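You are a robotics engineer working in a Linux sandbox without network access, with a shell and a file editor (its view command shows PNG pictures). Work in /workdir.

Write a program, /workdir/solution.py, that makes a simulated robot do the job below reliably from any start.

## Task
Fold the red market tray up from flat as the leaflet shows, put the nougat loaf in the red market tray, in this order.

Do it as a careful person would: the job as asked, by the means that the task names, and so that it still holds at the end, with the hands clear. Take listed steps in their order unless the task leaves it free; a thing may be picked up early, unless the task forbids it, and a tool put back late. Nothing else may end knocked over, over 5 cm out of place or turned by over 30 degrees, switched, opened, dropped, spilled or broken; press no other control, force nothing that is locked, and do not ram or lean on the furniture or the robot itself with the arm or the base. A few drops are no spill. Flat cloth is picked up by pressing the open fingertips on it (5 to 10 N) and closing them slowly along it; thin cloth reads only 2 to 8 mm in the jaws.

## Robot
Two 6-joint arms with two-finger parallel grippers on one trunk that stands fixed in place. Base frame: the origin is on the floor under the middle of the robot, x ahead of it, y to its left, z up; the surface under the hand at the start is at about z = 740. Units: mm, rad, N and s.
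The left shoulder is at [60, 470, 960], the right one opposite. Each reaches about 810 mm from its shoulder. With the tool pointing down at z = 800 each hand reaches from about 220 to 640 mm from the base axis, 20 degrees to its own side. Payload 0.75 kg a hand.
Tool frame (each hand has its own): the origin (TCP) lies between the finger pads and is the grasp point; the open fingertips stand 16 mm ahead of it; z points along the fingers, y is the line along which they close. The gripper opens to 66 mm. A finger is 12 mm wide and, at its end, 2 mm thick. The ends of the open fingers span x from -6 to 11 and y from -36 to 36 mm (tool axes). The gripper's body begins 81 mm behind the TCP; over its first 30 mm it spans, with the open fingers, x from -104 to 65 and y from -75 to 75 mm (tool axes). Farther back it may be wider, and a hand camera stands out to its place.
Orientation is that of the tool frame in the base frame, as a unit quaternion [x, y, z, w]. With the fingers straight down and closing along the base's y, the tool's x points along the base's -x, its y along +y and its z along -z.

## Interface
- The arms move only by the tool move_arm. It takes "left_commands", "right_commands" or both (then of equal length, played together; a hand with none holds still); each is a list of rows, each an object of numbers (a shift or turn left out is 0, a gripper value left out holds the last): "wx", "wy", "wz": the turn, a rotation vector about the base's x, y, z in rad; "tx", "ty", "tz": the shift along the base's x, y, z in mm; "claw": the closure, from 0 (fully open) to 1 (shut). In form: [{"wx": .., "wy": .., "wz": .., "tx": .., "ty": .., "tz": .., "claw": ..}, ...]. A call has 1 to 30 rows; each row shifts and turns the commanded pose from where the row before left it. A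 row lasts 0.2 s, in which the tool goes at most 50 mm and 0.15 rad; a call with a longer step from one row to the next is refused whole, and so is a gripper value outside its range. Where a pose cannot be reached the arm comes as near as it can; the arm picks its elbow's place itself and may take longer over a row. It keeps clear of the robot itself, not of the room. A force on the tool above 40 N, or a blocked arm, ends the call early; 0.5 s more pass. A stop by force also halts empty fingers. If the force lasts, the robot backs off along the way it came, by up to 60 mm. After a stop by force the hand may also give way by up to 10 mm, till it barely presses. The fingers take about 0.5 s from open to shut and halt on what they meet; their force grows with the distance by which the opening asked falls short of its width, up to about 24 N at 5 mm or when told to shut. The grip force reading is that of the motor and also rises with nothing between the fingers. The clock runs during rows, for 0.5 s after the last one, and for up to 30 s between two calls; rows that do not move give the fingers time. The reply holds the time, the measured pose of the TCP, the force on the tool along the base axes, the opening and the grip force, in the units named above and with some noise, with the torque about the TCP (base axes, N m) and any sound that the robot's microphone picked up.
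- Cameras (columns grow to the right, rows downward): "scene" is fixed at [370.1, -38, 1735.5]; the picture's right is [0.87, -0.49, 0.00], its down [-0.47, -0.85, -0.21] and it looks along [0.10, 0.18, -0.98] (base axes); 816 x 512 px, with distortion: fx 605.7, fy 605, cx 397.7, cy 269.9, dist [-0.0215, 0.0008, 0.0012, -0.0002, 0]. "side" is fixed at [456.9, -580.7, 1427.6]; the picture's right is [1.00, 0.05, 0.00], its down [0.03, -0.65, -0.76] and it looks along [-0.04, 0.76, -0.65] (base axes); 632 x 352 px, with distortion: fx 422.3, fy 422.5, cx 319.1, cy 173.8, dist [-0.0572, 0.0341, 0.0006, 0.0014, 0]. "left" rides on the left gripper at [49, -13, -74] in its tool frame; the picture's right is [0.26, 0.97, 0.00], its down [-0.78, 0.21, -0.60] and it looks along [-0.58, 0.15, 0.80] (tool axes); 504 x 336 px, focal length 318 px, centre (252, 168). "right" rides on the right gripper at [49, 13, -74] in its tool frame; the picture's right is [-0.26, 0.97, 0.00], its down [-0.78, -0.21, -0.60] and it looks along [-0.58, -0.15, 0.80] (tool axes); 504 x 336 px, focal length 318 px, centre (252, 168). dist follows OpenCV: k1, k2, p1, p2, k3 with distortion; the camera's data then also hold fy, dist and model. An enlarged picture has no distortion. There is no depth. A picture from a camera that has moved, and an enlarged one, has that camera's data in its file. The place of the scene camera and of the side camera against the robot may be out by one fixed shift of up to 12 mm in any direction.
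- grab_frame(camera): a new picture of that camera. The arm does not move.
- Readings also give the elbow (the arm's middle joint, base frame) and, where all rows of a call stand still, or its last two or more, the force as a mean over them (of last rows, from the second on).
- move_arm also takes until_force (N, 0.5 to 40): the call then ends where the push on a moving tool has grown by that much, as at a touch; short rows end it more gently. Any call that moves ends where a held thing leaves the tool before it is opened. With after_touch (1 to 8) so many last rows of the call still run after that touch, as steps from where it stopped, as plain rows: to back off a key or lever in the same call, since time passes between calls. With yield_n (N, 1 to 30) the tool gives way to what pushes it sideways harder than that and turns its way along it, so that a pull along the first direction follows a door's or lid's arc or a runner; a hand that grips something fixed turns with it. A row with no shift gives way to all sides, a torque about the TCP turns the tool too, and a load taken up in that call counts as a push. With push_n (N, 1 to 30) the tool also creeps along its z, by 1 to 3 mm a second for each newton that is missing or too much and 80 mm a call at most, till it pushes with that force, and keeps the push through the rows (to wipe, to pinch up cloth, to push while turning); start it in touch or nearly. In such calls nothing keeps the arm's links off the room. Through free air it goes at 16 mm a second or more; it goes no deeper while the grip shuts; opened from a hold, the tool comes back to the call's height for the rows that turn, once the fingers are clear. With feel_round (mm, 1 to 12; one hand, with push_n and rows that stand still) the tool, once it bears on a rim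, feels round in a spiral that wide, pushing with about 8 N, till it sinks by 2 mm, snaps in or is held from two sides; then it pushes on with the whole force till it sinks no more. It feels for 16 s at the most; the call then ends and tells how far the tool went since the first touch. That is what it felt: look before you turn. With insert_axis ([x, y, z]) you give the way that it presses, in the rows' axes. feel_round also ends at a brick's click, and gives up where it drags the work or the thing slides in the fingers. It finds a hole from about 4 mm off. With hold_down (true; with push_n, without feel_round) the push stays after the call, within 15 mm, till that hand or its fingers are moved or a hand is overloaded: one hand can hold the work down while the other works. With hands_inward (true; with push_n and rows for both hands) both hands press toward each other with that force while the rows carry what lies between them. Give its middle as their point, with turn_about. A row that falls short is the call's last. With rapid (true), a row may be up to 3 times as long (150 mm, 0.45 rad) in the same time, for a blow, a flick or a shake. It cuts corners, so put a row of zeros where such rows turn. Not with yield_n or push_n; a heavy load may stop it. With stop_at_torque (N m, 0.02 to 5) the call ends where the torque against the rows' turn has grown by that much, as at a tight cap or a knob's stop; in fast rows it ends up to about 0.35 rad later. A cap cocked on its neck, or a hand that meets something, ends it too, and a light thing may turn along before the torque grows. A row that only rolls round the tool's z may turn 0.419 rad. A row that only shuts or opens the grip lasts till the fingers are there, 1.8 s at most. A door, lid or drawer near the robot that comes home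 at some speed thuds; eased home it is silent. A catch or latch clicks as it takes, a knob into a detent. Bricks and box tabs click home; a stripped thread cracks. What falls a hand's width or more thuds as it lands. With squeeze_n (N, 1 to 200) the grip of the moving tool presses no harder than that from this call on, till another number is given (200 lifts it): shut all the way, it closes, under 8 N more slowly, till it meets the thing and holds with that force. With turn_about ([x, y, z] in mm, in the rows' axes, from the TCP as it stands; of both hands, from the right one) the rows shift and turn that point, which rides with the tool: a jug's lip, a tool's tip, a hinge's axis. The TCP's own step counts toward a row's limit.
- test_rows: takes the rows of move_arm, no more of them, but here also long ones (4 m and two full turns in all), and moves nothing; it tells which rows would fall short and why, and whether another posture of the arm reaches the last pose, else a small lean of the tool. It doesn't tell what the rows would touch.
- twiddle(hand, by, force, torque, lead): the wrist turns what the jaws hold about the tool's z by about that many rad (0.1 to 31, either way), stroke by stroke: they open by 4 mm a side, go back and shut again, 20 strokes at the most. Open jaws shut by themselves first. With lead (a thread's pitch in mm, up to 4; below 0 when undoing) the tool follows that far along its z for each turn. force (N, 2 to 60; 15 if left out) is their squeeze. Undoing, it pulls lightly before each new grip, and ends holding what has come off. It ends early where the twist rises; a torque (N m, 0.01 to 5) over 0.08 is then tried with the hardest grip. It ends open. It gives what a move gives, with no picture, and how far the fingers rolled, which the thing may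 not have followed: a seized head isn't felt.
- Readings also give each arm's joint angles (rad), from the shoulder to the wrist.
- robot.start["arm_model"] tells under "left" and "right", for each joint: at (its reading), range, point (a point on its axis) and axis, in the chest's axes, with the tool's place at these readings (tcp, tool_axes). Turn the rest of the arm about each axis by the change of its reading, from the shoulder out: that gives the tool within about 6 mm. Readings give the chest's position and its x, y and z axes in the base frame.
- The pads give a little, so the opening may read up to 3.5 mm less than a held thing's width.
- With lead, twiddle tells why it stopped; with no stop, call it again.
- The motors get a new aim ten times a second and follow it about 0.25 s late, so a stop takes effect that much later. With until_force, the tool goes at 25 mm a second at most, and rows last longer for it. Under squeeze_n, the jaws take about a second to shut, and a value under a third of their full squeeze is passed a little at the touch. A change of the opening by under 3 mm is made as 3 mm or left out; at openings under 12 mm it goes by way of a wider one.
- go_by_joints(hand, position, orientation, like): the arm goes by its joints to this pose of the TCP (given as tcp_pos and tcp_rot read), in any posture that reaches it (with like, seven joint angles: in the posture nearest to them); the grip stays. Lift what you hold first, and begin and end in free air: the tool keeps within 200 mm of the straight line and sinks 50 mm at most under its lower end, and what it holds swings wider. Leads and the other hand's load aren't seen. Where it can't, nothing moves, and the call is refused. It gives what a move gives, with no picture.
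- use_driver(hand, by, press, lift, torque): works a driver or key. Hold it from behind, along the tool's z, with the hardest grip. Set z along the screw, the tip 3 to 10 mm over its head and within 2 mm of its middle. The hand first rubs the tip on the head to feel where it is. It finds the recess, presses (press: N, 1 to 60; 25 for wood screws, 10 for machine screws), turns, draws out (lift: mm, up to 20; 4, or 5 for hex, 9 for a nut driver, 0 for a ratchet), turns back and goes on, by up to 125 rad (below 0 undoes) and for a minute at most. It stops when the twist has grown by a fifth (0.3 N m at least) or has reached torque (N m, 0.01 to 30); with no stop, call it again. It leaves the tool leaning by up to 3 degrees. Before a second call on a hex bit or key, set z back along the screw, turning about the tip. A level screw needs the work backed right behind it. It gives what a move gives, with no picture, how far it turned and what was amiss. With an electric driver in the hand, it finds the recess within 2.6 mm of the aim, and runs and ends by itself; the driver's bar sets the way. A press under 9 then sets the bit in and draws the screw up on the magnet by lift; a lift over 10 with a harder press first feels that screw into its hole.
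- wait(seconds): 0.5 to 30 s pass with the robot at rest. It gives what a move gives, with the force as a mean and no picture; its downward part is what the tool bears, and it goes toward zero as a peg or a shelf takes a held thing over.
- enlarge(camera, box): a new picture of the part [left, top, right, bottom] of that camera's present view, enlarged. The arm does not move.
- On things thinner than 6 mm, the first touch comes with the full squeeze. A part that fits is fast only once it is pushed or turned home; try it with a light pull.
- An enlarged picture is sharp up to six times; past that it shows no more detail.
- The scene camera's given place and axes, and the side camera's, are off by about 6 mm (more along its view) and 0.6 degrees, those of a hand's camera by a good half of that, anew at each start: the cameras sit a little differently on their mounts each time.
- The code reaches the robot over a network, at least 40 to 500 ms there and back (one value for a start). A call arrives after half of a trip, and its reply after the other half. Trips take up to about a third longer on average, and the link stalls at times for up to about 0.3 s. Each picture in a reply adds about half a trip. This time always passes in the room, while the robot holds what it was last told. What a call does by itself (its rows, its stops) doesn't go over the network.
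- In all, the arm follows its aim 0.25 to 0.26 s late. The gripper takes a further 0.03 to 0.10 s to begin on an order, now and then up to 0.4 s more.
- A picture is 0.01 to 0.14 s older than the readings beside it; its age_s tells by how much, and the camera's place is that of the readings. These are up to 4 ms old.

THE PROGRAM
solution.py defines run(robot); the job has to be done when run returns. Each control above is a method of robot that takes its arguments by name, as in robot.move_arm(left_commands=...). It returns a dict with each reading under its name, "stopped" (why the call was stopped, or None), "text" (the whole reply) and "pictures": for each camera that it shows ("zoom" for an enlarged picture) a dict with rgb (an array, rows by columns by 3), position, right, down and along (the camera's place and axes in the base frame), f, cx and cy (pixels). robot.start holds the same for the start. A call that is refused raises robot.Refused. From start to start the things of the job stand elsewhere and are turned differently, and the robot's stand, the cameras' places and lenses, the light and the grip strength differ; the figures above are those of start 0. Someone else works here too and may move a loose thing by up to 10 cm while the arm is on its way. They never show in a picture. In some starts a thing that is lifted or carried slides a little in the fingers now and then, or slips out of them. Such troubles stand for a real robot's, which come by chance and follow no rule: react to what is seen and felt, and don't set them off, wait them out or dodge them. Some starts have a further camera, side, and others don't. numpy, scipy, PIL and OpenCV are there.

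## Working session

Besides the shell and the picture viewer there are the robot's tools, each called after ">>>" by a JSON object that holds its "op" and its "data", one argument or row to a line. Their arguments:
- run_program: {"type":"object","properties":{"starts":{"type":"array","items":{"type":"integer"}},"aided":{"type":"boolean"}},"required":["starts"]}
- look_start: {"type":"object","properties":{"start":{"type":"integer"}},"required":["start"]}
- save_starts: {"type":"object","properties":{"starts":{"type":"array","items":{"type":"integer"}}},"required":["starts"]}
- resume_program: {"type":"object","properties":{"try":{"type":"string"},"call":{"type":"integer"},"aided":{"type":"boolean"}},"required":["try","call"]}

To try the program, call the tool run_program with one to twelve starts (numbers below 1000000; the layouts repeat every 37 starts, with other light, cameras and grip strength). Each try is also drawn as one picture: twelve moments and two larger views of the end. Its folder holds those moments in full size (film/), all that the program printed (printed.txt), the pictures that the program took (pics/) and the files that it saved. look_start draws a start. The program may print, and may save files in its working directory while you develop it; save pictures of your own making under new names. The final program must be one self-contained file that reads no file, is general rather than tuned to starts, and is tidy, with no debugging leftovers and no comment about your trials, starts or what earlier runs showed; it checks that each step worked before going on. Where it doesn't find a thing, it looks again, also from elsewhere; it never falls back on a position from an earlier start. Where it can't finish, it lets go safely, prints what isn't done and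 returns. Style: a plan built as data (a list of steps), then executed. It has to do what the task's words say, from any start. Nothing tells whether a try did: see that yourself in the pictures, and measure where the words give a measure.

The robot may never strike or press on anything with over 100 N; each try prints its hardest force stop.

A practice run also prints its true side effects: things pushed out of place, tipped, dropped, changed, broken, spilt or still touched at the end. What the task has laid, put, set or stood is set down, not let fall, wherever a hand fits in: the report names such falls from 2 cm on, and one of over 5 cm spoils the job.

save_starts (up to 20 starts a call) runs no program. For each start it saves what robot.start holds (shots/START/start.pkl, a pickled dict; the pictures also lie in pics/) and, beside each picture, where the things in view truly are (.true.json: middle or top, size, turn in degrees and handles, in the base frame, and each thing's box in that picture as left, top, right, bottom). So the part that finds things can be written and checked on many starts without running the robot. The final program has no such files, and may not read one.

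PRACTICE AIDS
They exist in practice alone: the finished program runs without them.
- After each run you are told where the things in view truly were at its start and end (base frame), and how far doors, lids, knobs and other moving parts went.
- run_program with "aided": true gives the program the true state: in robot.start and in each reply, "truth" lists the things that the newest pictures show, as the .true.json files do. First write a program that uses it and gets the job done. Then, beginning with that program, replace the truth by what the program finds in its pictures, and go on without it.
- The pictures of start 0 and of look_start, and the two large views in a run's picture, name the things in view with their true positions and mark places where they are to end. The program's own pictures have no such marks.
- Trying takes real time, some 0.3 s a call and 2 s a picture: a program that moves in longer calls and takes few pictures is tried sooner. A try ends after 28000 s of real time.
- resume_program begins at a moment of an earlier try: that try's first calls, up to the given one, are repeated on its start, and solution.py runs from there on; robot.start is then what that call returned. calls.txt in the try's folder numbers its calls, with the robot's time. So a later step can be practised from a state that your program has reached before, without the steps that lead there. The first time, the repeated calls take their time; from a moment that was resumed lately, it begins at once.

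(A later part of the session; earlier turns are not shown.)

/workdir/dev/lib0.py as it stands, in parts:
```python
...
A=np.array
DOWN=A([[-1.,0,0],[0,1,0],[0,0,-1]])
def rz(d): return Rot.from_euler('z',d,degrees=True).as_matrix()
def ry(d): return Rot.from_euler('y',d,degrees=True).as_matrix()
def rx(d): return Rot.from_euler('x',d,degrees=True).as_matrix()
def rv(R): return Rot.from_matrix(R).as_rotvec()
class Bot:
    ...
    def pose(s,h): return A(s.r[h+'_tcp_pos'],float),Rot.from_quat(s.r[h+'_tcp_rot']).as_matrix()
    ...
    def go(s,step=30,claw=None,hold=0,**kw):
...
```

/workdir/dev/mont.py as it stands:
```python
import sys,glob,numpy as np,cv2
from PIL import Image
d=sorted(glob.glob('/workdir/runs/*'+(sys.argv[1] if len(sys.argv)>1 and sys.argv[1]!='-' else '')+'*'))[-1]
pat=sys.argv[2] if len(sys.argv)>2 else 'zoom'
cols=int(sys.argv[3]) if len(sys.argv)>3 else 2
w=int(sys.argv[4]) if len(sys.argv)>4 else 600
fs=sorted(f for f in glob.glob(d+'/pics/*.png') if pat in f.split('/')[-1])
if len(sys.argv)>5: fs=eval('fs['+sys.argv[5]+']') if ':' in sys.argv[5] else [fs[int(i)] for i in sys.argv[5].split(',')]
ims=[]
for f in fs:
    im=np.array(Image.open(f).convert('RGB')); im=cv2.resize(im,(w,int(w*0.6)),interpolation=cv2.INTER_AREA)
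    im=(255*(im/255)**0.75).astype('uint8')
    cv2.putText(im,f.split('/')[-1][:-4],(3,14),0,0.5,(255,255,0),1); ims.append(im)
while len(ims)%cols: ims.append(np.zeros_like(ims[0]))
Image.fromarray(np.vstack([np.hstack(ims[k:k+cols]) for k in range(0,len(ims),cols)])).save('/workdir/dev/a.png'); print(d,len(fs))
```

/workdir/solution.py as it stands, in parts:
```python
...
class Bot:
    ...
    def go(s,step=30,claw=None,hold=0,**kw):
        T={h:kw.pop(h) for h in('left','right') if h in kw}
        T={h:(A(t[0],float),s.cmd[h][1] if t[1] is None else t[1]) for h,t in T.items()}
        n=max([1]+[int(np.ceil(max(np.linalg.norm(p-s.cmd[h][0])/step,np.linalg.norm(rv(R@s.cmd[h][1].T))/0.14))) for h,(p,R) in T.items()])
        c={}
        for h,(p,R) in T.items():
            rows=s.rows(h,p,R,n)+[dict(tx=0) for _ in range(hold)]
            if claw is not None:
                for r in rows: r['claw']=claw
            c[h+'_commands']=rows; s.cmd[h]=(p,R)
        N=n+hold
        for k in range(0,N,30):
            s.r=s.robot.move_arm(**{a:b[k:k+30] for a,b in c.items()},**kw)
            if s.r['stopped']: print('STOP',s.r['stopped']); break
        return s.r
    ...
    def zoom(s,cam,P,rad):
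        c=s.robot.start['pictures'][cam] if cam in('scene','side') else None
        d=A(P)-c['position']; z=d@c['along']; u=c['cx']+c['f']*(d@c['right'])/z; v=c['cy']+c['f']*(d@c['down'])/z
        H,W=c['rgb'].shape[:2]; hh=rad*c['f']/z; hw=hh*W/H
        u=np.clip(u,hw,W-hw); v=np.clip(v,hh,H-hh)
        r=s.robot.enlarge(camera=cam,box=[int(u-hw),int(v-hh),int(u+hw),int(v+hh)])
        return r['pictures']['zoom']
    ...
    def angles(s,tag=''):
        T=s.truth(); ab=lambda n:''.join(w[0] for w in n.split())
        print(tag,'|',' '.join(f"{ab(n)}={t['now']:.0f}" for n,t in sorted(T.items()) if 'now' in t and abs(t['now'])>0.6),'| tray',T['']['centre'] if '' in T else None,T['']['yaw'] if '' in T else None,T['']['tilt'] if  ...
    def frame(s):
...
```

View /workdir/dev/a.png

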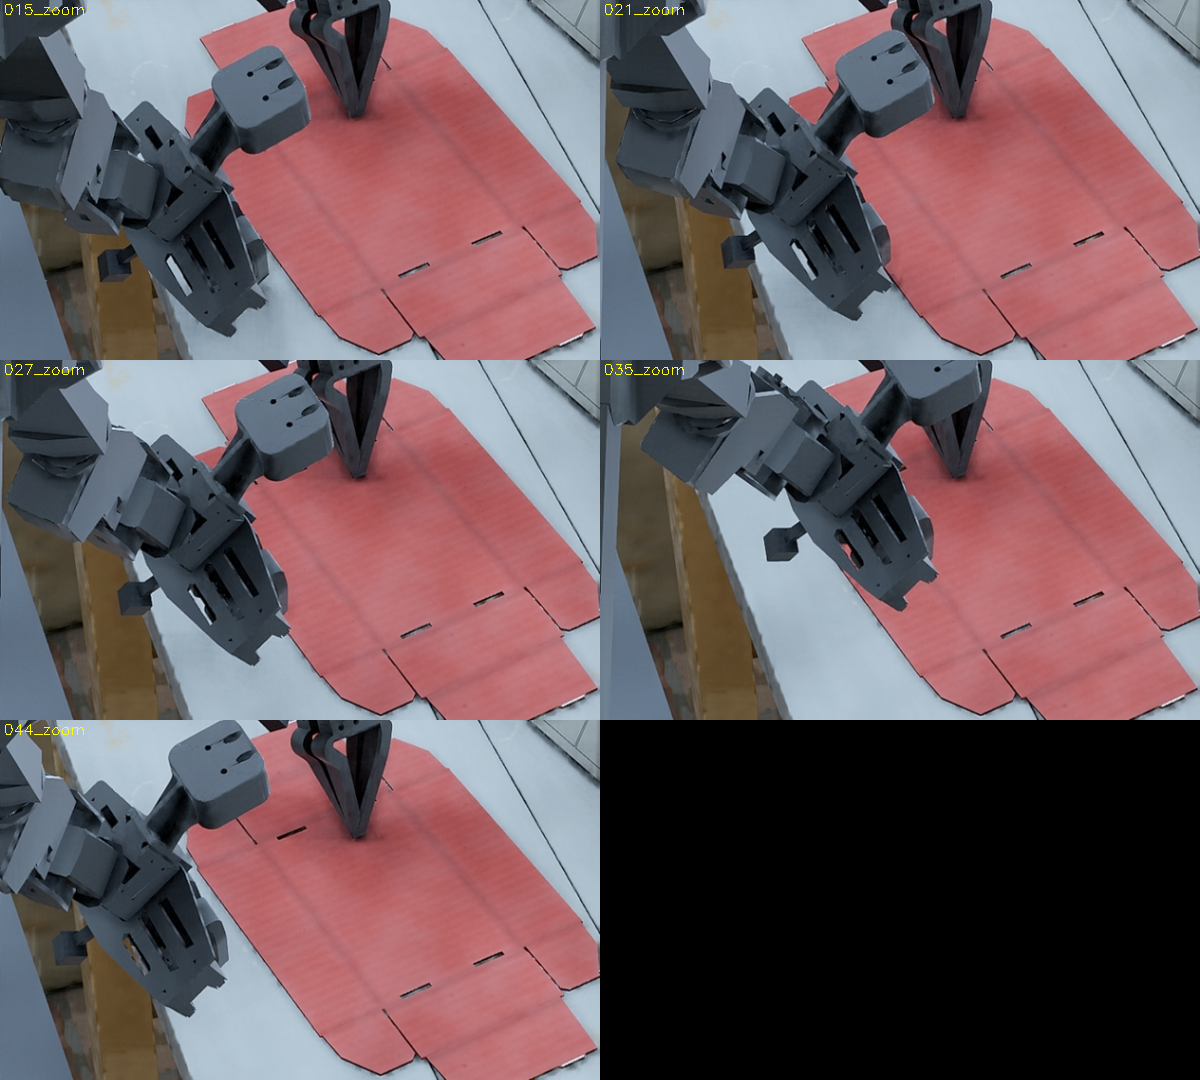

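```bash
cd /workdir; cat > dev/e3.py <<'E'
def run(robot):
    b=Bot(robot); L=[]
    def rec(tag):
        L.append((tag,dict(b.cmd),{k:v for k,v in b.r.items() if k not in('pictures','truth','text')}))
    rec('start')
    rng=np.random.default_rng(0)
    for i in range(14):
        T={}
        for h,sg in(('left',1),('right',-1)):
            T[h]=(A([rng.uniform(340,480),sg*rng.uniform(150,260),rng.uniform(850,920)]),rx(-sg*rng.uniform(0,40))@ry(rng.uniform(-30,30))@rz(rng.uniform(-90,90))@DOWN)
        b.go(**T,claw=1); rec('far')
        for k in range(3):
            T={h:(b.cmd[h][0]+rng.uniform(-12,12,3),None) for h in T}
            b.go(**T); rec('near')
        b.r=robot.wait(seconds=1); rec('wait')
    pickle.dump((robot.start['arm_model'],L),open('log.pkl','wb'))
E
cat dev/lib0.py dev/e3.py > solution.py
```

```text
(no output)
```

>>> {"op": "run_program", "data": {
  "starts": [1]
}}

```text
start 1: the program ran to its end; ended at 112 s after 70 calls; force stops 0; side effects: none; picture: runs/006_start1/film.png
truly, at the start (base frame, mm): red market tray middle [423.0, 8.0, 741.0], turned 100.0 degrees; nougat loaf middle [489.0, -341.0, 757.0], turned -178.0 degrees; red market tray inside top [419.0, 7.0, 742.0], turned 100.0 degrees; red market tray right back ear middle [331.0, 104.0, 741.0], turned to 0.0 degrees (shut 90.0, open 0.0); red market tray right outer wall middle [403.0, 121.0, 741.0], turned to 0.0 degrees (shut 90.0, open 0.0); red market tray right wall top middle [398.0, 146.0, 741.0], turned to -0.0 degrees (shut 90.0, open 0.0); red market tray right inner wall middle [394.0, 171.0, 741.0], turned to -0.0 degrees (shut 90.0, open 0.0); red market tray back wall middle [348.0, -5.0, 741.0], turned to -0.0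 degrees (shut 90.0, open 0.0); red market tray right front ear middle [476.0, 130.0, 741.0], turned to 0.0 degrees (shut 90.0, open 0.0); red market tray front wall middle [497.0, 21.0, 741.0], turned to -0.0 degrees (shut 90.0, open 0.0); red market tray left back ear middle [370.0, -114.0, 741.0], turned to 0.0 degrees (shut 90.0, open 0.0); red market tray left inner wall middle [452.0, -155.0, 741.0], turned to -0.0 degrees (shut 90.0, open 0.0); red market tray left wall top middle [448.0, -130.0, 741.0], turned to -0.0 degrees (shut 90.0, open 0.0); red market tray left outer wall middle [443.0, -105.0, 741.0], turned to 0.0 degrees (shut 90.0, open 0.0); red market tray left front ear middle [515.0, -88.0, 741.0], turned to -0.0 degrees (shut 90.0, open 0.0); leaflet middle [714.0, 13.0, 873.0], turned -74.0 degrees
truly, at the end (base frame, mm): red market tray middle [423.0, 8.0, 741.0], turned 100.0 degrees; nougat loaf middle [489.0, -341.0, 757.0], turned -178.0 degrees; red market tray inside top [419.0, 7.0, 742.0], turned 100.0 degrees; red market tray left inner wall middle [452.0, -155.0, 741.0], turned to -0.0 degrees (shut 90.0, open 0.0); red market tray left wall top middle [448.0, -130.0, 741.0], turned to -0.0 degrees (shut 90.0, open 0.0); red market tray left outer wall middle [443.0, -105.0, 741.0], turned to 0.0 degrees (shut 90.0, open 0.0); red market tray left front ear middle [515.0, -88.0, 741.0], turned to -0.0 degrees (shut 90.0, open 0.0); red market tray left back ear middle [370.0, -114.0, 741.0], turned to 0.0 degrees (shut 90.0, open 0.0); red market tray right inner wall middle [394.0, 171.0, 741.0], turned to -0.0 degrees (shut 90.0, open 0.0); red market tray right wall top middle [398.0, 146.0, 741.0], turned to -0.0 degrees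 (shut 90.0, open 0.0); red market tray right front ear middle [476.0, 130.0, 741.0], turned to 0.0 degrees (shut 90.0, open 0.0); red market tray right outer wall middle [403.0, 121.0, 741.0], turned to 0.0 degrees (shut 90.0, open 0.0); red market tray front wall middle [497.0, 21.0, 741.0], turned to -0.0 degrees (shut 90.0, open 0.0); red market tray back wall middle [348.0, -5.0, 741.0], turned to -0.0 degrees (shut 90.0, open 0.0); red market tray right back ear middle [331.0, 104.0, 741.0], turned to 0.0 degrees (shut 90.0, open 0.0); leaflet middle [714.0, 13.0, 873.0], turned -74.0 degrees
truly, parts that move: red market tray right back ear turns from 90 (shut) to 0 (open) degrees: 0 at the start, 0 to 0 on the way, 0 at the end; red market tray right outer wall turns from 90 (shut) to 0 (open) degrees: 0 at the start, 0 to 0 on the way, 0 at the end; red market tray right wall top turns from 90 (shut) to 0 (open) degrees: -0 at the start, -0 to -0 on the way, -0 at the end; red market tray right inner wall turns from 90 (shut) to 0 (open) degrees: -0 at the start, -0 to -0 on the way, -0 at the end; red market tray back wall turns from 90 (shut) to 0 (open) degrees: -0 at the start, -0 to -0 on the way, -0 at the end; red market tray right front ear turns from 90 (shut) to 0 (open) degrees: 0 at the start, 0 to 0 on the way, 0 at the end; red market tray front wall turns from 90 (shut) to 0 (open) degrees: -0 at the start, -0 to -0 on the way, -0 at the end; red market tray left back ear turns from 90 (shut) to 0 (open) degrees: 0 at the start, 0 to 0 on the way, 0 at the end
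```

```bash
cd /workdir; ls runs/006*; cat > dev/kin.py <<'E'
import numpy as np
from scipy.spatial.transform import Rotation as Rot
A=np.array
class Kin:
    def __init__(s,m,chest=(0,0,960)):
        J=[0,1,3,4,5,6]
        s.at=A(m['at'])[J]; s.pt=A(m['point'])[J]+chest; s.ax=A(m['axis'])[J]; s.ax/=np.linalg.norm(s.ax,axis=1)[:,None]
        s.tcp=A(m['tcp'])+chest; s.R=Rot.from_matrix(A(m['tool_axes']).T).as_matrix(); s.range=A(m['range'])[J]
    def fk(s,q):
        R=np.eye(3); t=np.zeros(3); P=[];X=[]
        for i in range(6):
            p=R@s.pt[i]+t; a=R@s.ax[i]; P.append(p); X.append(a)
            M=Rot.from_rotvec(a*(q[i]-s.at[i])).as_matrix(); R=M@R; t=M@(t-p)+p
        p=R@s.tcp+t
        J=np.vstack([np.cross(X,p-A(P)).T,A(X).T]); s.P=A(P)
        return p,R@s.R,J
    def ik(s,p,R,q):
        q=A(q,float)
        for i in range(30):
            p1,R1,J=s.fk(q); e=np.r_[p-p1,Rot.from_matrix(R@R1.T).as_rotvec()]
            q=q+np.linalg.solve(J,e)
            if np.abs(e).max()<1e-6: break
        return q
E
python3 - <<'E'
import sys,pickle,glob; sys.path.insert(0,'dev')
from kin import *
np.set_printoptions(precision=1,suppress=True,linewidth=200)
am,L=pickle.load(open(glob.glob('runs/006*/log.pkl')[0],'rb'))
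for h in('left','right'):
    K=Kin(am[h]); E=[];T=[];D=[];prev=None
    for tag,cmd,r in L:
        q=A(r[h+'_joint angles'])[[0,1,3,4,5,6]]; p=A(r[h+'_tcp_pos']);R=Rot.from_quat(r[h+'_tcp_rot']).as_matrix()
        p1,R1,J=K.fk(q); qm=K.ik(p,R,q); qc=K.ik(*cmd[h],q)
        J[:3]/=1000; tau=J.T@np.r_[r[h+'_ft_force'],r[h+'_moment']]
        if prev is not None and h=='right' and len(E)<26: print(tag,p1-p,'e',(qc-qm)*1000,'dq',np.round((qc-prev)*1000),'tau*10',tau*10)
        prev=qc; E.append(qc-qm);T.append(tau)
    E=A(E);T=A(T)
    for j in range(6): print(h,j,np.polyfit(E[:,j],T[:,j],1),'%.2f'%np.corrcoef(E[:,j],T[:,j])[0,1],'%.1f'%(1000*np.abs(E[:,j]).max()))
E
```

```text
calls.txt
film
film.png
log.pkl
pics
printed.txt
solution.py
left 0 [0.6 0.1] 0.01 13.3
left 1 [-13.6   0.3] -0.31 27.3
left 2 [-90.8   0. ] -0.67 20.9
left 3 [ 0.2 -0.1] 0.03 152.6
left 4 [9.9 0.2] 0.14 42.6
left 5 [-0.1 -0. ] -0.14 144.0
far [0.4 0.1 0.7] e [ -5.5   8.4  11.8  23.3 -10.2 -16.9] dq [-410.  428.   20.  733. -176.  733.] tau*10 [-1.2 -7.6 -6.   1.5  1.  -0.4]
near [-0.1  0.4  0. ] e [ -3.6  -6.4  12.2  22.1  -9.9 -18.5] dq [ 24. -15.  23.  10. -19.  10.] tau*10 [-8.8  2.5 -9.8 -0.2 -7.6 -0.1]
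near [-0.5  0.2 -0.5] e [ -2.1 -17.   10.6  20.9 -10.  -16.7] dq [ 15. -26.  32.   6. -13.   6.] tau*10 [ -5.1   5.5 -15.5   2.5 -12.6  -0.5]
near [-0.1 -0.  -0.2] e [ -1.2  11.2  -8.7  14.4   0.2 -15.3] dq [  1.  28. -63.  -7.  25.  25.] tau*10 [ 7.8  5.3 16.8 -2.7  8.3  0.2]
wait [ 0.  -0.1  0.2] e [ -2.5   8.4  -5.   14.1   0.2 -16.8] dq [-0.  0. -0.  0.  0. -0.] tau*10 [ 8.3  1.9 15.7 -2.5  9.1  0.1]
far [-0.2 -0.  -0.6] e [ -1.7 -16.    1.9   1.2  -3.  -12.4] dq [ 121. -228.  132. -451. -183. -597.] tau*10 [ -5.    1.  -19.1   1.1 -12.6   0.4]
near [ 0.3 -0.3  0.2] e [ -4.8  -1.7 -13.1   4.    8.4 -10.7] dq [-24.  13. -30.  -2.  23. -18.] tau*10 [ 3.   4.7 12.6  0.   5.4  0.2]
near [-0.5  0.3 -0. ] e [-1.1  3.4  6.2  8.7 -1.2 -5.4] dq [ 27.   9.  25.   5. -40.  15.] tau*10 [  0.9 -11.5 -10.8   1.5  -0.8  -0.3]
near [-0.2 -0.  -0.4] e [-10.    5.8   2.8  10.3   1.  -12.9] dq [-22.  27.  -1.   4. -19. -30.] tau*10 [-2.3 -9.6 -8.1 -0.1 -0.  -0.2]
wait [-0.2  0.2  0. ] e [ -9.9   4.1   2.1   8.8   1.8 -13.6] dq [-0. -0. -0. -0.  0.  0.] tau*10 [ 1.8 -5.6 -2.5  0.3  1.6 -0.4]
far [-0.3  0.3 -0.2] e [  9.6 -17.8   9.8 -19.1 -21.1  10.2] dq [  118.   -25.   105.  -147.    20. -1713.] tau*10 [ -3.7  -0.1 -20.1   0.8 -12.3   0.3]
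near [ 0.1  0.1 -0. ] e [  9.3 -22.1  -4.  -18.7 -10.8  14. ] dq [  9. -20. -15.  -2.  34.  14.] tau*10 [-2.  10.6  4.7 -1.  -3.4  0.1]
near [ 0.  -0.4 -0.1] e [ 10.1 -21.2  -3.7 -18.4 -12.1  14.1] dq [  2. -10. -11.  -1.  21.   5.] tau*10 [-0.7 11.4  1.8 -0.8 -5.6 -0.7]
near [-0.4 -0.  -0.6] e [  2.1 -15.7  -6.4 -16.9  -9.6   2.2] dq [-34.   4. -26.  -5.  27. -28.] tau*10 [ 1.  10.3  6.6  0.8 -2.2  0.5]
wait [-0.1  0.2  0.2] e [  2.2 -16.2  -3.8 -16.7 -11.7   1.9] dq [ 0. -0.  0.  0.  0.  0.] tau*10 [-1.1 10.2  7.6 -0.5 -0.8  0.3]
far [0.3 0.2 0.2] e [ -5.9   0.2   0.7  20.2   0.9 -26.4] dq [-181. -199.  347.  594. -318. 1601.] tau*10 [ -9.3   1.4 -15.9   0.6 -10.2  -0.1]
near [-0.1  0.1 -0.1] e [ -9.4  -2.9 -11.6  14.2   4.3 -25. ] dq [ -5. -20. -17. -21.  30.  28.] tau*10 [ 1.8 10.   6.  -0.8 -2.4  0.4]
near [0.2 0.1 0.1] e [ -9.1  -0.3   4.4  24.7   0.6 -38.5] dq [ 28.  -2.  50.  29. -51. -19.] tau*10 [ -4.8  -0.3 -17.9   2.8  -9.2  -0.2]
near [-0.  -0.1 -0. ] e [ -7.7   2.7   3.7  22.4  -0.9 -35.5] dq [ 38.   4.  38.  31. -52. -11.] tau*10 [ -4.9  -4.5 -19.8   2.9  -7.7  -0.4]
wait [0.1 0.  0.1] e [ -8.7   4.    0.3  22.    3.5 -36.3] dq [-0. -0.  0. -0.  0.  0.] tau*10 [ -7.2   1.8 -11.2   0.2  -6.9  -0.3]
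far [-0.1  0.  -0.5] e [  0.3   9.4 -21.9   0.1   6.6  -7.4] dq [ 144.  575. -849. -534.  363. -444.] tau*10 [ 2.9  3.3 22.2 -1.1 14.4  0.1]
near [ 0.3  0.4 -0.2] e [ -0.7  10.7 -20.7  -0.9   6.3  -2.3] dq [ 15.   3. -16.  -2.  10.  19.] tau*10 [ 1.   6.2 16.8 -0.9  9.1  0.2]
near [0.  0.2 0. ] e [ -0.5  11.  -23.1   0.4   1.3  -2.9] dq [ 12.  33. -29.   0.  -7.  10.] tau*10 [-0.8  4.4 21.3 -2.2 15.7  0.2]
near [-0.4 -0.  -0.6] e [ -2.    6.  -15.3  -3.6   5.1  -4.8] dq [-12.   8. -42.  -3.  36.  -2.] tau*10 [ 1.1  9.  22.6 -1.4 13.1 -0. ]
wait [0.2 0.5 0.3] e [ -1.7   4.9 -12.7  -3.4   3.5  -4.9] dq [-0. -0.  0. -0. -0. -0.] tau*10 [ 2.3  3.9 18.  -1.  11.5 -0.1]
right 0 [5.4 0. ] 0.06 10.1
right 1 [-28.3   0.3] -0.54 23.6
right 2 [-114.    -0.8] -0.77 31.5
right 3 [ 0.2 -0. ] 0.03 70.9
right 4 [35.7  0.1] 0.32 21.1
right 5 [ 0.1 -0. ] 0.07 66.6
```

```bash
cd /workdir; cat > dev/e4.py <<'E'
def run(robot):
    b=Bot(robot); K={h:Kin(robot.start['arm_model'][h]) for h in b.cmd}
    Q=lambda h:A(b.r[h+'_joint angles'])[[0,1,3,4,5,6]]
    out=[]
    print({h:np.degrees(rv(b.cmd[h][1]@DOWN.T)) for h in K})
    for T in (dict(left=([420,170,860],rx(-20)@DOWN),right=([420,-170,860],rx(20)@DOWN)),dict(left=([500,170,860],ry(25)@rz(60)@DOWN),right=([330,-170,860],ry(-25)@rz(-60)@DOWN))):
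        b.go(**T,claw=1)
        q0={h:K[h].ik(*b.cmd[h],Q(h)) for h in K}
        for sg in ([1]*6,[-1]*6,[1,-1,1,-1,1,-1],[-1,1,-1,1,-1,1]):
            for f in (1,0.5,0):
                b.go(**{h:K[h].fk(q0[h]-f*A(sg)*[.04,.06,.06,.1,.08,.1])[:2] for h in K},hold=3 if f==0 else 0)
            for h in K:
                e=q0[h]-K[h].ik(*b.pose(h),Q(h))
                out.append(f"{h} {sg} e {e*1000} F {A(b.r[h+'_ft_force'])} M {A(b.r[h+'_moment'])*10}")
    print('\n'.join(sorted(out,key=lambda s:s[0])))
    print('.'*3000)
E
cat dev/lib0.py dev/kin.py dev/e4.py > solution.py
```

```text
(no output)
```

>>> {"op": "run_program", "data": {
  "starts": [1,21]
}}

```text
start 1: the program ran to its end; ended at 38 s after 26 calls; force stops 0; side effects: none; picture: runs/007_start1/film.png
truly, at the start (base frame, mm): red market tray middle [423.0, 8.0, 741.0], turned 100.0 degrees; nougat loaf middle [489.0, -341.0, 757.0], turned -178.0 degrees; red market tray inside top [419.0, 7.0, 742.0], turned 100.0 degrees; red market tray right back ear middle [331.0, 104.0, 741.0], turned to 0.0 degrees (shut 90.0, open 0.0); red market tray right outer wall middle [403.0, 121.0, 741.0], turned to 0.0 degrees (shut 90.0, open 0.0); red market tray right wall top middle [398.0, 146.0, 741.0], turned to -0.0 degrees (shut 90.0, open 0.0); red market tray right inner wall middle [394.0, 171.0, 741.0], turned to -0.0 degrees (shut 90.0, open 0.0); red market tray back wall middle [348.0, -5.0, 741.0], turned to -0.0 degrees (shut 90.0, open 0.0); red market tray right front ear middle [476.0, 130.0, 741.0], turned to 0.0 degrees (shut 90.0, open 0.0); red market tray front wall middle [497.0, 21.0, 741.0], turned to -0.0 degrees (shut 90.0, open 0.0);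 red market tray left back ear middle [370.0, -114.0, 741.0], turned to 0.0 degrees (shut 90.0, open 0.0); red market tray left inner wall middle [452.0, -155.0, 741.0], turned to -0.0 degrees (shut 90.0, open 0.0); red market tray left wall top middle [448.0, -130.0, 741.0], turned to -0.0 degrees (shut 90.0, open 0.0); red market tray left outer wall middle [443.0, -105.0, 741.0], turned to 0.0 degrees (shut 90.0, open 0.0); red market tray left front ear middle [515.0, -88.0, 741.0], turned to -0.0 degrees (shut 90.0, open 0.0); leaflet middle [714.0, 13.0, 873.0], turned -74.0 degrees
truly, at the end (base frame, mm): red market tray middle [423.0, 8.0, 741.0], turned 100.0 degrees; nougat loaf middle [489.0, -341.0, 757.0], turned -178.0 degrees; red market tray inside top [419.0, 7.0, 742.0], turned 100.0 degrees; red market tray right front ear middle [476.0, 130.0, 741.0], turned to 0.0 degrees (shut 90.0, open 0.0); red market tray left back ear middle [370.0, -114.0, 741.0], turned to 0.0 degrees (shut 90.0, open 0.0); red market tray right inner wall middle [394.0, 171.0, 741.0], turned to -0.0 degrees (shut 90.0, open 0.0); red market tray right wall top middle [398.0, 146.0, 741.0], turned to -0.0 degrees (shut 90.0, open 0.0); red market tray right outer wall middle [403.0, 121.0, 741.0], turned to 0.0 degrees (shut 90.0, open 0.0); red market tray left inner wall middle [452.0, -155.0, 741.0], turned to -0.0 degrees (shut 90.0, open 0.0); red market tray left wall top middle [448.0, -130.0, 741.0], turned to -0.0 degrees (shut 90.0, open 0.0); red market tray left outer wall middle [443.0, -105.0, 741.0], turned to 0.0 degrees (shut 90.0, open 0.0); red market tray front wall middle [497.0, 21.0, 741.0], turned to -0.0 degrees (shut 90.0, open 0.0); red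 market tray back wall middle [348.0, -5.0, 741.0], turned to -0.0 degrees (shut 90.0, open 0.0); red market tray right back ear middle [331.0, 104.0, 741.0], turned to 0.0 degrees (shut 90.0, open 0.0); red market tray left front ear middle [515.0, -88.0, 741.0], turned to -0.0 degrees (shut 90.0, open 0.0); leaflet middle [714.0, 13.0, 873.0], turned -74.0 degrees
truly, parts that move: red market tray right back ear turns from 90 (shut) to 0 (open) degrees: 0 at the start, 0 to 0 on the way, 0 at the end; red market tray right outer wall turns from 90 (shut) to 0 (open) degrees: 0 at the start, 0 to 0 on the way, 0 at the end; red market tray right wall top turns from 90 (shut) to 0 (open) degrees: -0 at the start, -0 to -0 on the way, -0 at the end; red market tray right inner wall turns from 90 (shut) to 0 (open) degrees: -0 at the start, -0 to -0 on the way, -0 at the end; red market tray back wall turns from 90 (shut) to 0 (open) degrees: -0 at the start, -0 to -0 on the way, -0 at the end; red market tray right front ear turns from 90 (shut) to 0 (open) degrees: 0 at the start, 0 to 0 on the way, 0 at the end; red market tray front wall turns from 90 (shut) to 0 (open) degrees: -0 at the start, -0 to -0 on the way, -0 at the end; red market tray left back ear turns from 90 (shut) to 0 (open) degrees: 0 at the start, 0 to 0 on the way, 0 at the end
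................................................................................................................................................................................................................................................................................................................................................................................................................................................................................................................................................................................................................................................................................................................................................................................................................................................................................................................................................................................................................................................................................................................................................................................................................................................................................................................................................................................................................................................................................................................................................................................................................................................................................................................................................................................................................................................................................................................................................................................................................................................................................................................................................................................................................................................................................................................................................................................................................................................................................................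...................................................................................................

start 21: the program ran to its end; ended at 39 s after 26 calls; force stops 0; side effects: none; picture: runs/007_start21/film.png
truly, at the start (base frame, mm): red market tray middle [461.0, 35.0, 741.0], turned -82.0 degrees; nougat loaf middle [606.0, -270.0, 757.0], turned -165.0 degrees; red market tray inside top [465.0, 35.0, 742.0], turned -82.0 degrees; red market tray left front ear middle [373.0, 135.0, 741.0], turned to -0.0 degrees (shut 90.0, open 0.0); red market tray front wall middle [386.0, 25.0, 741.0], turned to -0.0 degrees (shut 90.0, open 0.0); hive body middle [422.0, -1000.0, 791.0], turned -90.0 degrees; red market tray left outer wall middle [446.0, 148.0, 741.0], turned to 0.0 degrees (shut 90.0, open 0.0); red market tray left wall top middle [443.0, 174.0, 741.0], turned to -0.0 degrees (shut 90.0, open 0.0); red market tray left inner wall middle [439.0, 199.0, 741.0], turned to -0.0 degrees (shut 90.0, open 0.0); red market tray right front ear middle [402.0, -85.0, 741.0], turned to 0.0 degrees (shut 90.0, open 0.0); red market tray left back ear middle [520.0, 154.0, 741.0], turned to 0.0 degrees (shut 90.0, open 0.0); red market tray right outer wall middle [476.0, -79.0, 741.0], turned to 0.0 degrees (shut 90.0, open 0.0); red market tray back wall middle [536.0, 45.0, 741.0], turned to -0.0 degrees (shut 90.0, open 0.0); hive roof middle [600.0, -945.0, 778.0], turned -90.0 degrees; red market tray right wall top middle [480.0, -104.0, 741.0], turned to -0.0 degrees (shut 90.0, open 0.0); red market tray right inner wall middle [483.0, -129.0, 741.0], turned to -0.0 degrees (shut 90.0, open 0.0)
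truly, at the end (base frame, mm): red market tray middle [461.0, 35.0, 741.0], turned -82.0 degrees; nougat loaf middle [606.0, -270.0, 757.0], turned -165.0 degrees; red market tray inside top [465.0, 35.0, 742.0], turned -82.0 degrees; red market tray right front ear middle [402.0, -85.0, 741.0], turned to 0.0 degrees (shut 90.0, open 0.0); red market tray right inner wall middle [483.0, -129.0, 741.0], turned to -0.0 degrees (shut 90.0, open 0.0); red market tray left inner wall middle [439.0, 199.0, 741.0], turned to -0.0 degrees (shut 90.0, open 0.0); red market tray right wall top middle [480.0, -104.0, 741.0], turned to -0.0 degrees (shut 90.0, open 0.0); red market tray right outer wall middle [476.0, -79.0, 741.0], turned to 0.0 degrees (shut 90.0, open 0.0); red market tray left wall top middle [443.0, 174.0, 741.0], turned to -0.0 degrees (shut 90.0, open 0.0); red market tray left outer wall middle [446.0, 148.0, 741.0], turned to 0.0 degrees (shut 90.0, open 0.0); red market tray front wall middle [386.0, 25.0, 741.0], turned to -0.0 degrees (shut 90.0, open 0.0); red market tray left front ear middle [373.0, 135.0, 741.0], turned to -0.0 degrees (shut 90.0, open 0.0); red market tray left back ear middle [520.0, 154.0, 741.0], turned to 0.0 degrees (shut 90.0, open 0.0); red market tray right back ear middle [549.0, -65.0, 741.0], turned to 0.0 degrees (shut 90.0, open 0.0); red market tray back wall middle [536.0, 45.0, 741.0], turned to -0.0 degrees (shut 90.0, open 0.0)
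truly, parts that move: red market tray left front ear turns from 90 (shut) to 0 (open) degrees: -0 at the start, -0 to -0 on the way, -0 at the end; red market tray front wall turns from 90 (shut) to 0 (open) degrees: -0 at the start, -0 to -0 on the way, -0 at the end; red market tray left outer wall turns from 90 (shut) to 0 (open) degrees: 0 at the start, 0 to 0 on the way, 0 at the end; red market tray left wall top turns from 90 (shut) to 0 (open) degrees: -0 at the start, -0 to -0 on the way, -0 at the end; red market tray left inner wall turns from 90 (shut) to 0 (open) degrees: -0 at the start, -0 to -0 on the way, -0 at the end; red market tray right front ear turns from 90 (shut) to 0 (open) degrees: 0 at the start, 0 to 0 on the way, 0 at the end; red market tray left back ear turns from 90 (shut) to 0 (open) degrees: 0 at the start, 0 to 0 on the way, 0 at the end; red market tray right outer wall turns from 90 (shut) to 0 (open) degrees: 0 at the start, 0 to 0 on the way, 0 at the end
..........................................................................................................................................................................................................................................................................................................................................................................................................................................................................................................................................................................................................................................................................................................................................................................................................................................................................................................................................................................................................................................................................................................................................................................................................................................................................................................................................................................................................................................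.........................................................................................................................................................................................................................................................................................................................................................................................................................................................................................................................................................................................................................................................................................................................................................................................................................................................................................................................................................................................................................................................................................................................................................
```

```bash
cd /workdir; for d in $(ls -d runs/* | tail -2); do grep -v '^\.\.\.' $d/printed.txt; done
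```

```text
{'left': array([ 0.8,  0.5, -0.3]), 'right': array([-0.6,  0.5,  0.2])}
left [1, 1, 1, 1, 1, 1] e [ 1.7 14.5 -4.6 -5.3  5.3  2.4] F [-0.1 -0.5  1.9] M [ 0.1 -1.2 -0.1]
left [-1, -1, -1, -1, -1, -1] e [ -1.7 -15.2 -12.9 -13.2  -4.1  -0.1] F [ 1.5  0.  -2.2] M [0.2 1.3 0. ]
left [1, -1, 1, -1, 1, -1] e [ -4.  -10.7  -6.6 -12.8  10.5  -1.8] F [ 5.7 -2.9 -1.7] M [-0.6 -1.3  0.7]
left [-1, 1, -1, 1, -1, 1] e [ -4.7  10.3 -14.   -6.6   0.9  -4. ] F [-4.4  1.6  0.7] M [ 0.9  1.2 -0.9]
left [1, 1, 1, 1, 1, 1] e [  -7.5  169.4 -328.1   36.1  164.6   54.4] F [-9.4  5.4 -0.8] M [-0.5 -1.4  0.2]
left [-1, -1, -1, -1, -1, -1] e [  -8.6  158.4 -364.6   30.7  185.7   51.9] F [13.4 -7.1 -1.1] M [0.3 1.7 0.1]
left [1, -1, 1, -1, 1, -1] e [  -8.7  168.8 -338.6   31.2  171.8   49.6] F [-8.8  6.5 -1. ] M [-1.2 -1.   0.6]
left [-1, 1, -1, 1, -1, 1] e [  -8.7  146.  -301.8   34.4  150.4   50.1] F [ 5.1 -3.4  0.6] M [ 1.1  0.8 -0.2]
right [1, 1, 1, 1, 1, 1] e [ 0.8  9.6 -6.3 -1.4 12.6 -0.8] F [0.9 1.1 1.1] M [ 0.2 -1.3 -0.5]
right [-1, -1, -1, -1, -1, -1] e [ -0.7 -24.1 -10.6  -7.1   0.9   3.1] F [ 1.1  0.7 -3.4] M [-0.6  1.3  0.4]
right [1, -1, 1, -1, 1, -1] e [  8.9 -20.3  -4.  -12.   10.5   5.6] F [ 5.5  2.8 -1.9] M [ 0.3 -1.2 -0.6]
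right [-1, 1, -1, 1, -1, 1] e [ -3.5  11.3 -25.9  -7.9  15.4   6.2] F [-2.8 -2.2  0.8] M [-0.9  1.2  0.6]
right [1, 1, 1, 1, 1, 1] e [ -5.8   2.4   5.5  12.5 -15.9  -8.4] F [-0.2 -0.5  0.9] M [ 0.9 -0.5  0.9]
right [-1, -1, -1, -1, -1, -1] e [-14.4 -17.2  -6.1  18.9 -27.5 -21.6] F [-0.5  0.6 -2.9] M [-0.7  0.3 -0.7]
right [1, -1, 1, -1, 1, -1] e [ -4.8 -14.4   1.3  20.6 -12.5 -23. ] F [ 2.8  4.7 -3.6] M [ 1.3  0.3 -0.1]
right [-1, 1, -1, 1, -1, 1] e [-16.9  -1.1  -2.5  21.8 -31.4 -17.9] F [-2.6 -4.2  0.6] M [-1.5  0.2 -0.2]
{'left': array([ 0.8,  0.3, -0.3]), 'right': array([ 1.1,  1.1, -0.1])}
left [1, 1, 1, 1, 1, 1] e [ 6.4 14.6 -3.2 -9.9 -1.  10.7] F [ 1.  -0.2  1.4] M [ 0.1 -1.1 -0.3]
left [-1, -1, -1, -1, -1, -1] e [ -0.2 -11.6 -18.2 -13.8  -2.4  -1.6] F [ 0.4 -0.8 -2.8] M [0.  1.1 0. ]
left [1, -1, 1, -1, 1, -1] e [  5.1 -10.7  -8.8 -13.8   4.5  -0.8] F [ 5.  -2.9 -2.4] M [-0.7 -0.9  0.9]
left [-1, 1, -1, 1, -1, 1] e [  1.9  13.6 -21.9  -9.7   1.7  13.5] F [-4.7  3.1  1.5] M [ 0.8  0.9 -0.9]
left [1, 1, 1, 1, 1, 1] e [  43984.7  302704.6 -197002.3   69584.8  189510.7 -326040.4] F [-4.9  2.7 -1.2] M [-0.6 -1.4  0.1]
left [-1, -1, -1, -1, -1, -1] e [  43978.9  302677.5 -196988.8   69587.8  189504.4 -326049. ] F [ 7.6 -2.2  0.8] M [ 0.7  0.9 -0.9]
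left [1, -1, 1, -1, 1, -1] e [  43984.8  302682.2 -197006.8   69579.2  189515.6 -326046.1] F [-0.3  0.6 -2.7] M [-0.9 -0.9  0.5]
left [-1, 1, -1, 1, -1, 1] e [  43980.7  302683.1 -196993.1   69585.3  189509.5 -326043.6] F [ 6.7 -2.2 -0.1] M [ 0.7  0.8 -0.7]
right [1, 1, 1, 1, 1, 1] e [ -6.    9.    3.   34.7   1.2 -27. ] F [0.5 0.2 0.7] M [ 0.4 -0.5 -0.1]
right [-1, -1, -1, -1, -1, -1] e [-10.8 -13.9 -13.   31.3  -8.3 -33.9] F [-0.3  0.  -3.7] M [-0.4  1.  -0.2]
right [1, -1, 1, -1, 1, -1] e [ -8.4 -20.    7.3  31.4  -1.5 -36.5] F [ 5.6  3.5 -3.1] M [ 0.7 -1.2 -0.5]
right [-1, 1, -1, 1, -1, 1] e [ -8.8   8.6 -16.4  27.3  -0.8 -18.7] F [-4.  -2.7  1.2] M [-0.9  1.   0.4]
right [1, 1, 1, 1, 1, 1] e [ -0.9  -1.7  21.2 -13.9 -38.5  17.7] F [ 0.8 -0.3  1. ] M [ 1.3 -0.8  0.6]
right [-1, -1, -1, -1, -1, -1] e [ -9.4 -20.    6.  -18.2 -46.4  14.2] F [-1.   0.  -2.4] M [-0.9 -0.1 -0.8]
right [1, -1, 1, -1, 1, -1] e [ -0.3 -22.1  19.8 -22.5 -34.   16.9] F [ 3.9  4.3 -2.7] M [ 1.6  0.1 -0.2]
right [-1, 1, -1, 1, -1, 1] e [ -7.8  -0.3   6.3 -13.2 -45.1  19.2] F [-2.4 -4.1  1. ] M [-1.7  0.2 -0.3]
```

```bash
cd /workdir
cat > dev/lib1.py <<'E'
import numpy as np, pickle, time
from scipy.spatial.transform import Rotation as Rot
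np.set_printoptions(precision=1, suppress=True, linewidth=200)
A=np.array
LOG=open('log.txt','w')
def log(*a): print(*a,file=LOG,flush=True)
DOWN=A([[-1.,0,0],[0,1,0],[0,0,-1]])
def rz(d): return Rot.from_euler('z',d,degrees=True).as_matrix()
def ry(d): return Rot.from_euler('y',d,degrees=True).as_matrix()
def rx(d): return Rot.from_euler('x',d,degrees=True).as_matrix()
def rv(R): return Rot.from_matrix(R).as_rotvec()
def RV(v): return Rot.from_rotvec(v).as_matrix()
J6=[0,1,3,4,5,6]
BAND=A([2.5,14,7,3,5,4])/1000
KP=A([150,265,227,20,37,10.])
H2=('left','right')
class Bot:
    def __init__(s,robot,state=None):
        s.robot=robot; s.r=robot.start; s.t0=time.time()
        s.K={h:Kin(robot.start['arm_model'][h]) for h in H2}
        s.cmd={h:(s.pose(h)[0],DOWN) for h in H2}
        s.side={h:np.zeros(6) for h in H2}
        s.aim={h:s.pose(h) for h in H2}
        s.data=[]
    def pose(s,h): return A(s.r[h+'_tcp_pos'],float),Rot.from_quat(s.r[h+'_tcp_rot']).as_matrix()
    def q(s,h): return A(s.r[h+'_joint angles'])[J6]
    def F(s,h): return A(s.r[h+'_ft_force'])
    def send(s,paths,claw=None,**kw):
        n=max(len(p) for p in paths.values())
        for k in range(0,n,30):
            c={}
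            for h,path in paths.items():
                rows=[]
                for i in range(k,min(n,k+30)):
                    p,R=path[min(i,len(path)-1)][:2]; p0,R0=s.cmd[h]; d=p-p0; w=rv(R@R0.T)
                    rows.append(dict(tx=d[0],ty=d[1],tz=d[2],wx=w[0],wy=w[1],wz=w[2])); s.cmd[h]=(p,R)
                    if claw is not None: rows[-1]['claw']=claw[h] if isinstance(claw,dict) else claw
                c[h+'_commands']=rows
            s.r=s.robot.move_arm(**c,**kw)
            if s.r['stopped']:
                log('STOP',s.r['stopped'])
                if 'measured one' in s.r['stopped']:
                    for h in paths: s.cmd[h]=s.aim[h]=s.pose(h)
                break
        s.data.append((dict(s.cmd),{k:v for k,v in s.r.items() if k not in('pictures','truth','text')}))
        return s.r
    def go(s,step=30,hold=0,force=None,comp=1,**kw):
        """each hand: (p,R) or list of them; friction-compensated; force: dict hand-> force to exert (N)"""
        T={h:kw.pop(h) for h in H2 if h in kw}; paths={}
        for h,ws in T.items():
            ws=ws if isinstance(ws,list) else [ws]
            K=s.K[h]; p0,R0=s.aim[h]; q=K.ik(p0,R0,s.q(h)); path=[]
            for p,R in ws:
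                p=A(p,float); w=rv(R@R0.T); n=max(1,int(np.ceil(max(np.linalg.norm(p-p0)/step,np.linalg.norm(w)/0.11))))
                for i in range(1,n+1):
                    q1=K.ik(p0+(p-p0)*i/n,RV(w*i/n)@R0,q)
                    s.side[h]=np.clip(s.side[h]+(q1-q)/0.0015,-1,1); q=q1
                    qc=q+comp*BAND*s.side[h]
                    if force and h in force: qc=qc+K.fk(q)[2][:3].T@A(force[h])/1000/KP
                    path.append(K.fk(qc)[:2])
                p0,R0=p,R
            s.aim[h]=(p0,R0); paths[h]=path+[path[-1]]*hold
        return s.send(paths,**kw)
    def show(s,h,tag='',off=(0,0,16)):
        p,R=s.pose(h); pc,Rc=s.aim[h]; e=s.K[h].ik(*s.cmd[h],s.q(h))-s.K[h].ik(p,R,s.q(h))
        log(tag,h[0],'t',s.r['time'],'tip',s.Fr.T@(p+R@A(off)-s.C),'err',s.Fr.T@(p-pc+(R-Rc)@A(off)),'F',s.Fr.T@s.F(h),'e',np.round(e*1000).astype(int),s.ang())
    def zoom(s,cam,P,rad):
        c=s.robot.start['pictures'][cam]
        d=A(P)-c['position']; z=d@c['along']; u=c['cx']+c['f']*(d@c['right'])/z; v=c['cy']+c['f']*(d@c['down'])/z
        H,W=c['rgb'].shape[:2]; hh=rad*c['f']/z; hw=hh*W/H
        u=np.clip(u,hw,W-hw); v=np.clip(v,hh,H-hh)
        return s.robot.enlarge(camera=cam,box=[int(u-hw),int(v-hh),int(u+hw),int(v+hh)])['pictures']['zoom']
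    def truth(s):
        return {t['name'].replace('red market tray','').strip():t for t in s.r.get('truth',[])}
    def ang(s):
        T=s.truth(); ab=lambda n:''.join(w[0] for w in n.split())
        if '' not in T: return ''
        snd=[l for l in s.r['text'].split('\n') if 'ound' in l or 'click' in l or 'heard' in l]
        return ' '.join(f"{ab(n)}={t['now']:.0f}" for n,t in sorted(T.items()) if 'now' in t and abs(t['now'])>0.6)+' @%d,%d,%d/%d/%d'%(*T['']['centre'],T['']['yaw'],T['']['tilt'])+(' '+str(snd) if snd else '')
    def frame(s,near):
        t=s.truth()['']; y=(t['yaw']-near+90)%180-90+near
        s.C,s.Fr=A(t['centre'][:2]+[740.]),rz(y-near); return s.C,s.Fr
    def tip(s,P,R,off=(0,0,16)): return s.C+s.Fr@A(P,float)-s.Fr@R@A(off,float),s.Fr@R
    def done(s):
        pickle.dump((s.robot.start['arm_model'],s.data),open('log.pkl','wb')); log('real',time.time()-s.t0)
E
cat > dev/e5.py <<'E'
def run(robot):
    b=Bot(robot); b.frame(0)
    RL=rx(-25)@DOWN
    RR=rx(50)@DOWN; o=(2,-34,16)
    b.go(left=b.tip((0,10,60),RL),right=b.tip((0,-115,60),RR,o),claw={'left':1,'right':0})
    b.show('left');b.show('right','',o)
    b.go(left=b.tip((0,10,20),RL),right=b.tip((0,-115,20),RR,o))
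    for h,P,R,of in(('left',(0,10),RL,(0,0,16)),('right',(0,-115),RR,o)):
        b.go(**{h:b.tip((*P,15),R,of)},hold=2); F0=b.F(h)
        for z in np.arange(13,-20,-2):
            b.go(**{h:b.tip((*P,z),R,of)}); b.show(h,z,of)
            if b.F(h)[2]-F0[2]>(12 if h=='left' else 2.5): break
    b.zoom('side',b.C+[0,-90,0],80); robot.grab_frame(camera='right')
    for y in range(-112,-80,3):
        b.go(right=b.tip((0,y,z),RR,o)); b.show('right',y,o)
    b.zoom('side',b.C+[0,-90,0],80); robot.grab_frame(camera='right')
    for a in (3,6,10,15,20,30,45,60,75,90,105,120):
        y=-52-33*np.cos(np.radians(a)); zz=z+38*np.sin(np.radians(a))
        b.go(right=b.tip((0,y,zz),RR,o)); b.show('right',a,o)
        if a in(30,90): b.zoom('side',b.C+[0,-90,0],80)
    b.go(right=b.tip((0,-130,40),RR,o)); b.show('right','free',o)
    b.r=robot.wait(seconds=5); b.show('right','5s',o)
    b.r=robot.wait(seconds=15); b.show('right','20s',o)
    b.done()
E
cat dev/kin.py dev/lib1.py dev/e5.py > solution.py
```

```text
(no output)
```

>>> {"op": "run_program", "data": {
  "starts": [28],
  "aided": true
}}

```text
start 28: the program ran to its end; ended at 62 s after 52 calls; force stops 0; side effects: market tray is still touched; picture: runs/008_start28/film.png
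truly, at the start (base frame, mm): red market tray middle [445.0, 103.0, 741.0], turned 170.0 degrees; nougat loaf middle [440.0, -219.0, 757.0], turned -110.0 degrees; red market tray inside top [444.0, 99.0, 742.0], turned 170.0 degrees; red market tray right front ear middle [349.0, 195.0, 741.0], turned to 0.0 degrees (shut 90.0, open 0.0); red market tray right outer wall middle [332.0, 123.0, 741.0], turned to 0.0 degrees (shut 90.0, open 0.0); red market tray front wall middle [458.0, 177.0, 741.0], turned to -0.0 degrees (shut 90.0, open 0.0); red market tray right wall top middle [307.0, 127.0, 741.0], turned to -0.0 degrees (shut 90.0, open 0.0); red market tray right inner wall middle [282.0, 132.0, 741.0], turned to -0.0 degrees (shut 90.0, open 0.0); red market tray right back ear middle [323.0, 49.0, 741.0], turned to 0.0 degrees (shut 90.0, open 0.0); red market tray back wall middle [432.0, 28.0, 741.0], turned to -0.0 degrees (shut 90.0, open 0.0); red market tray left front ear middle [567.0, 157.0, 741.0], turned to -0.0 degrees (shut 90.0, open 0.0); red market tray left outer wall middle [557.0, 83.0, 741.0], turned to 0.0 degrees (shut 90.0, open 0.0); red market tray left wall top middle [583.0, 79.0, 741.0], turned to -0.0 degrees (shut 90.0, open 0.0); red market tray left back ear middle [541.0, 11.0, 741.0], turned to 0.0 degrees (shut 90.0, open 0.0); red market tray left inner wall middle [608.0, 74.0, 741.0], turned to -0.0 degrees (shut 90.0, open 0.0)
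truly, at the end (base frame, mm): red market tray middle [456.0, 103.0, 741.0], turned 171.0 degrees; nougat loaf middle [440.0, -219.0, 757.0], turned -110.0 degrees; red market tray inside top [456.0, 99.0, 742.0], turned 171.0 degrees; red market tray front wall middle [468.0, 178.0, 741.0], turned to 0.4 degrees (shut 90.0, open 0.0); red market tray back wall middle [444.0, 28.0, 741.0], turned to 0.0 degrees (shut 90.0, open 0.0); red market tray right outer wall middle [343.0, 121.0, 741.0], turned to 0.4 degrees (shut 90.0, open 0.0); red market tray right front ear middle [359.0, 193.0, 741.0], turned to 0.4 degrees (shut 90.0, open 0.0); red market tray left outer wall middle [569.0, 85.0, 741.0], turned to 0.0 degrees (shut 90.0, open 0.0); red market tray left front ear middle [577.0, 158.0, 741.0], turned to 0.0 degrees (shut 90.0, open 0.0); red market tray right back ear middle [335.0, 47.0, 741.0], turned to 0.1 degrees (shut 90.0, open 0.0); red market tray right wall top middle [318.0, 125.0, 741.0], turned to -0.0 degrees (shut 90.0, open 0.0); red market tray left wall top middle [595.0, 81.0, 741.0], turned to -0.0 degrees (shut 90.0, open 0.0); red market tray left back ear middle [554.0, 12.0, 741.0], turned to 0.3 degrees (shut 90.0, open 0.0); red market tray right inner wall middle [293.0, 129.0, 742.0], turned to -0.0 degrees (shut 90.0, open 0.0); red market tray left inner wall middle [620.0, 77.0, 741.0], turned to -0.0 degrees (shut 90.0, open 0.0); leaflet middle [831.0, -14.0, 873.0], turned -91.0 degrees
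truly, parts that move: red market tray right front ear turns from 90 (shut) to 0 (open) degrees: 0 at the start, 0 to 0.4 on the way, 0.4 at the end; red market tray right outer wall turns from 90 (shut) to 0 (open) degrees: 0 at the start, 0 to 0.4 on the way, 0.4 at the end; red market tray front wall turns from 90 (shut) to 0 (open) degrees: -0 at the start, -0 to 0.4 on the way, 0.4 at the end; red market tray right wall top turns from 90 (shut) to 0 (open) degrees: -0 at the start, -0 to -0 on the way, -0 at the end; red market tray right inner wall turns from 90 (shut) to 0 (open) degrees: -0 at the start, -0 to -0 on the way, -0 at the end; red market tray right back ear turns from 90 (shut) to 0 (open) degrees: 0 at the start, 0 to 0.1 on the way, 0.1 at the end; red market tray back wall turns from 90 (shut) to 0 (open) degrees: -0 at the start, -0 to -0 on the way, 0 at the end; red market tray left front ear turns from 90 (shut) to 0 (open) degrees: -0 at the start, -0 to -0 on the way, 0 at the end
```

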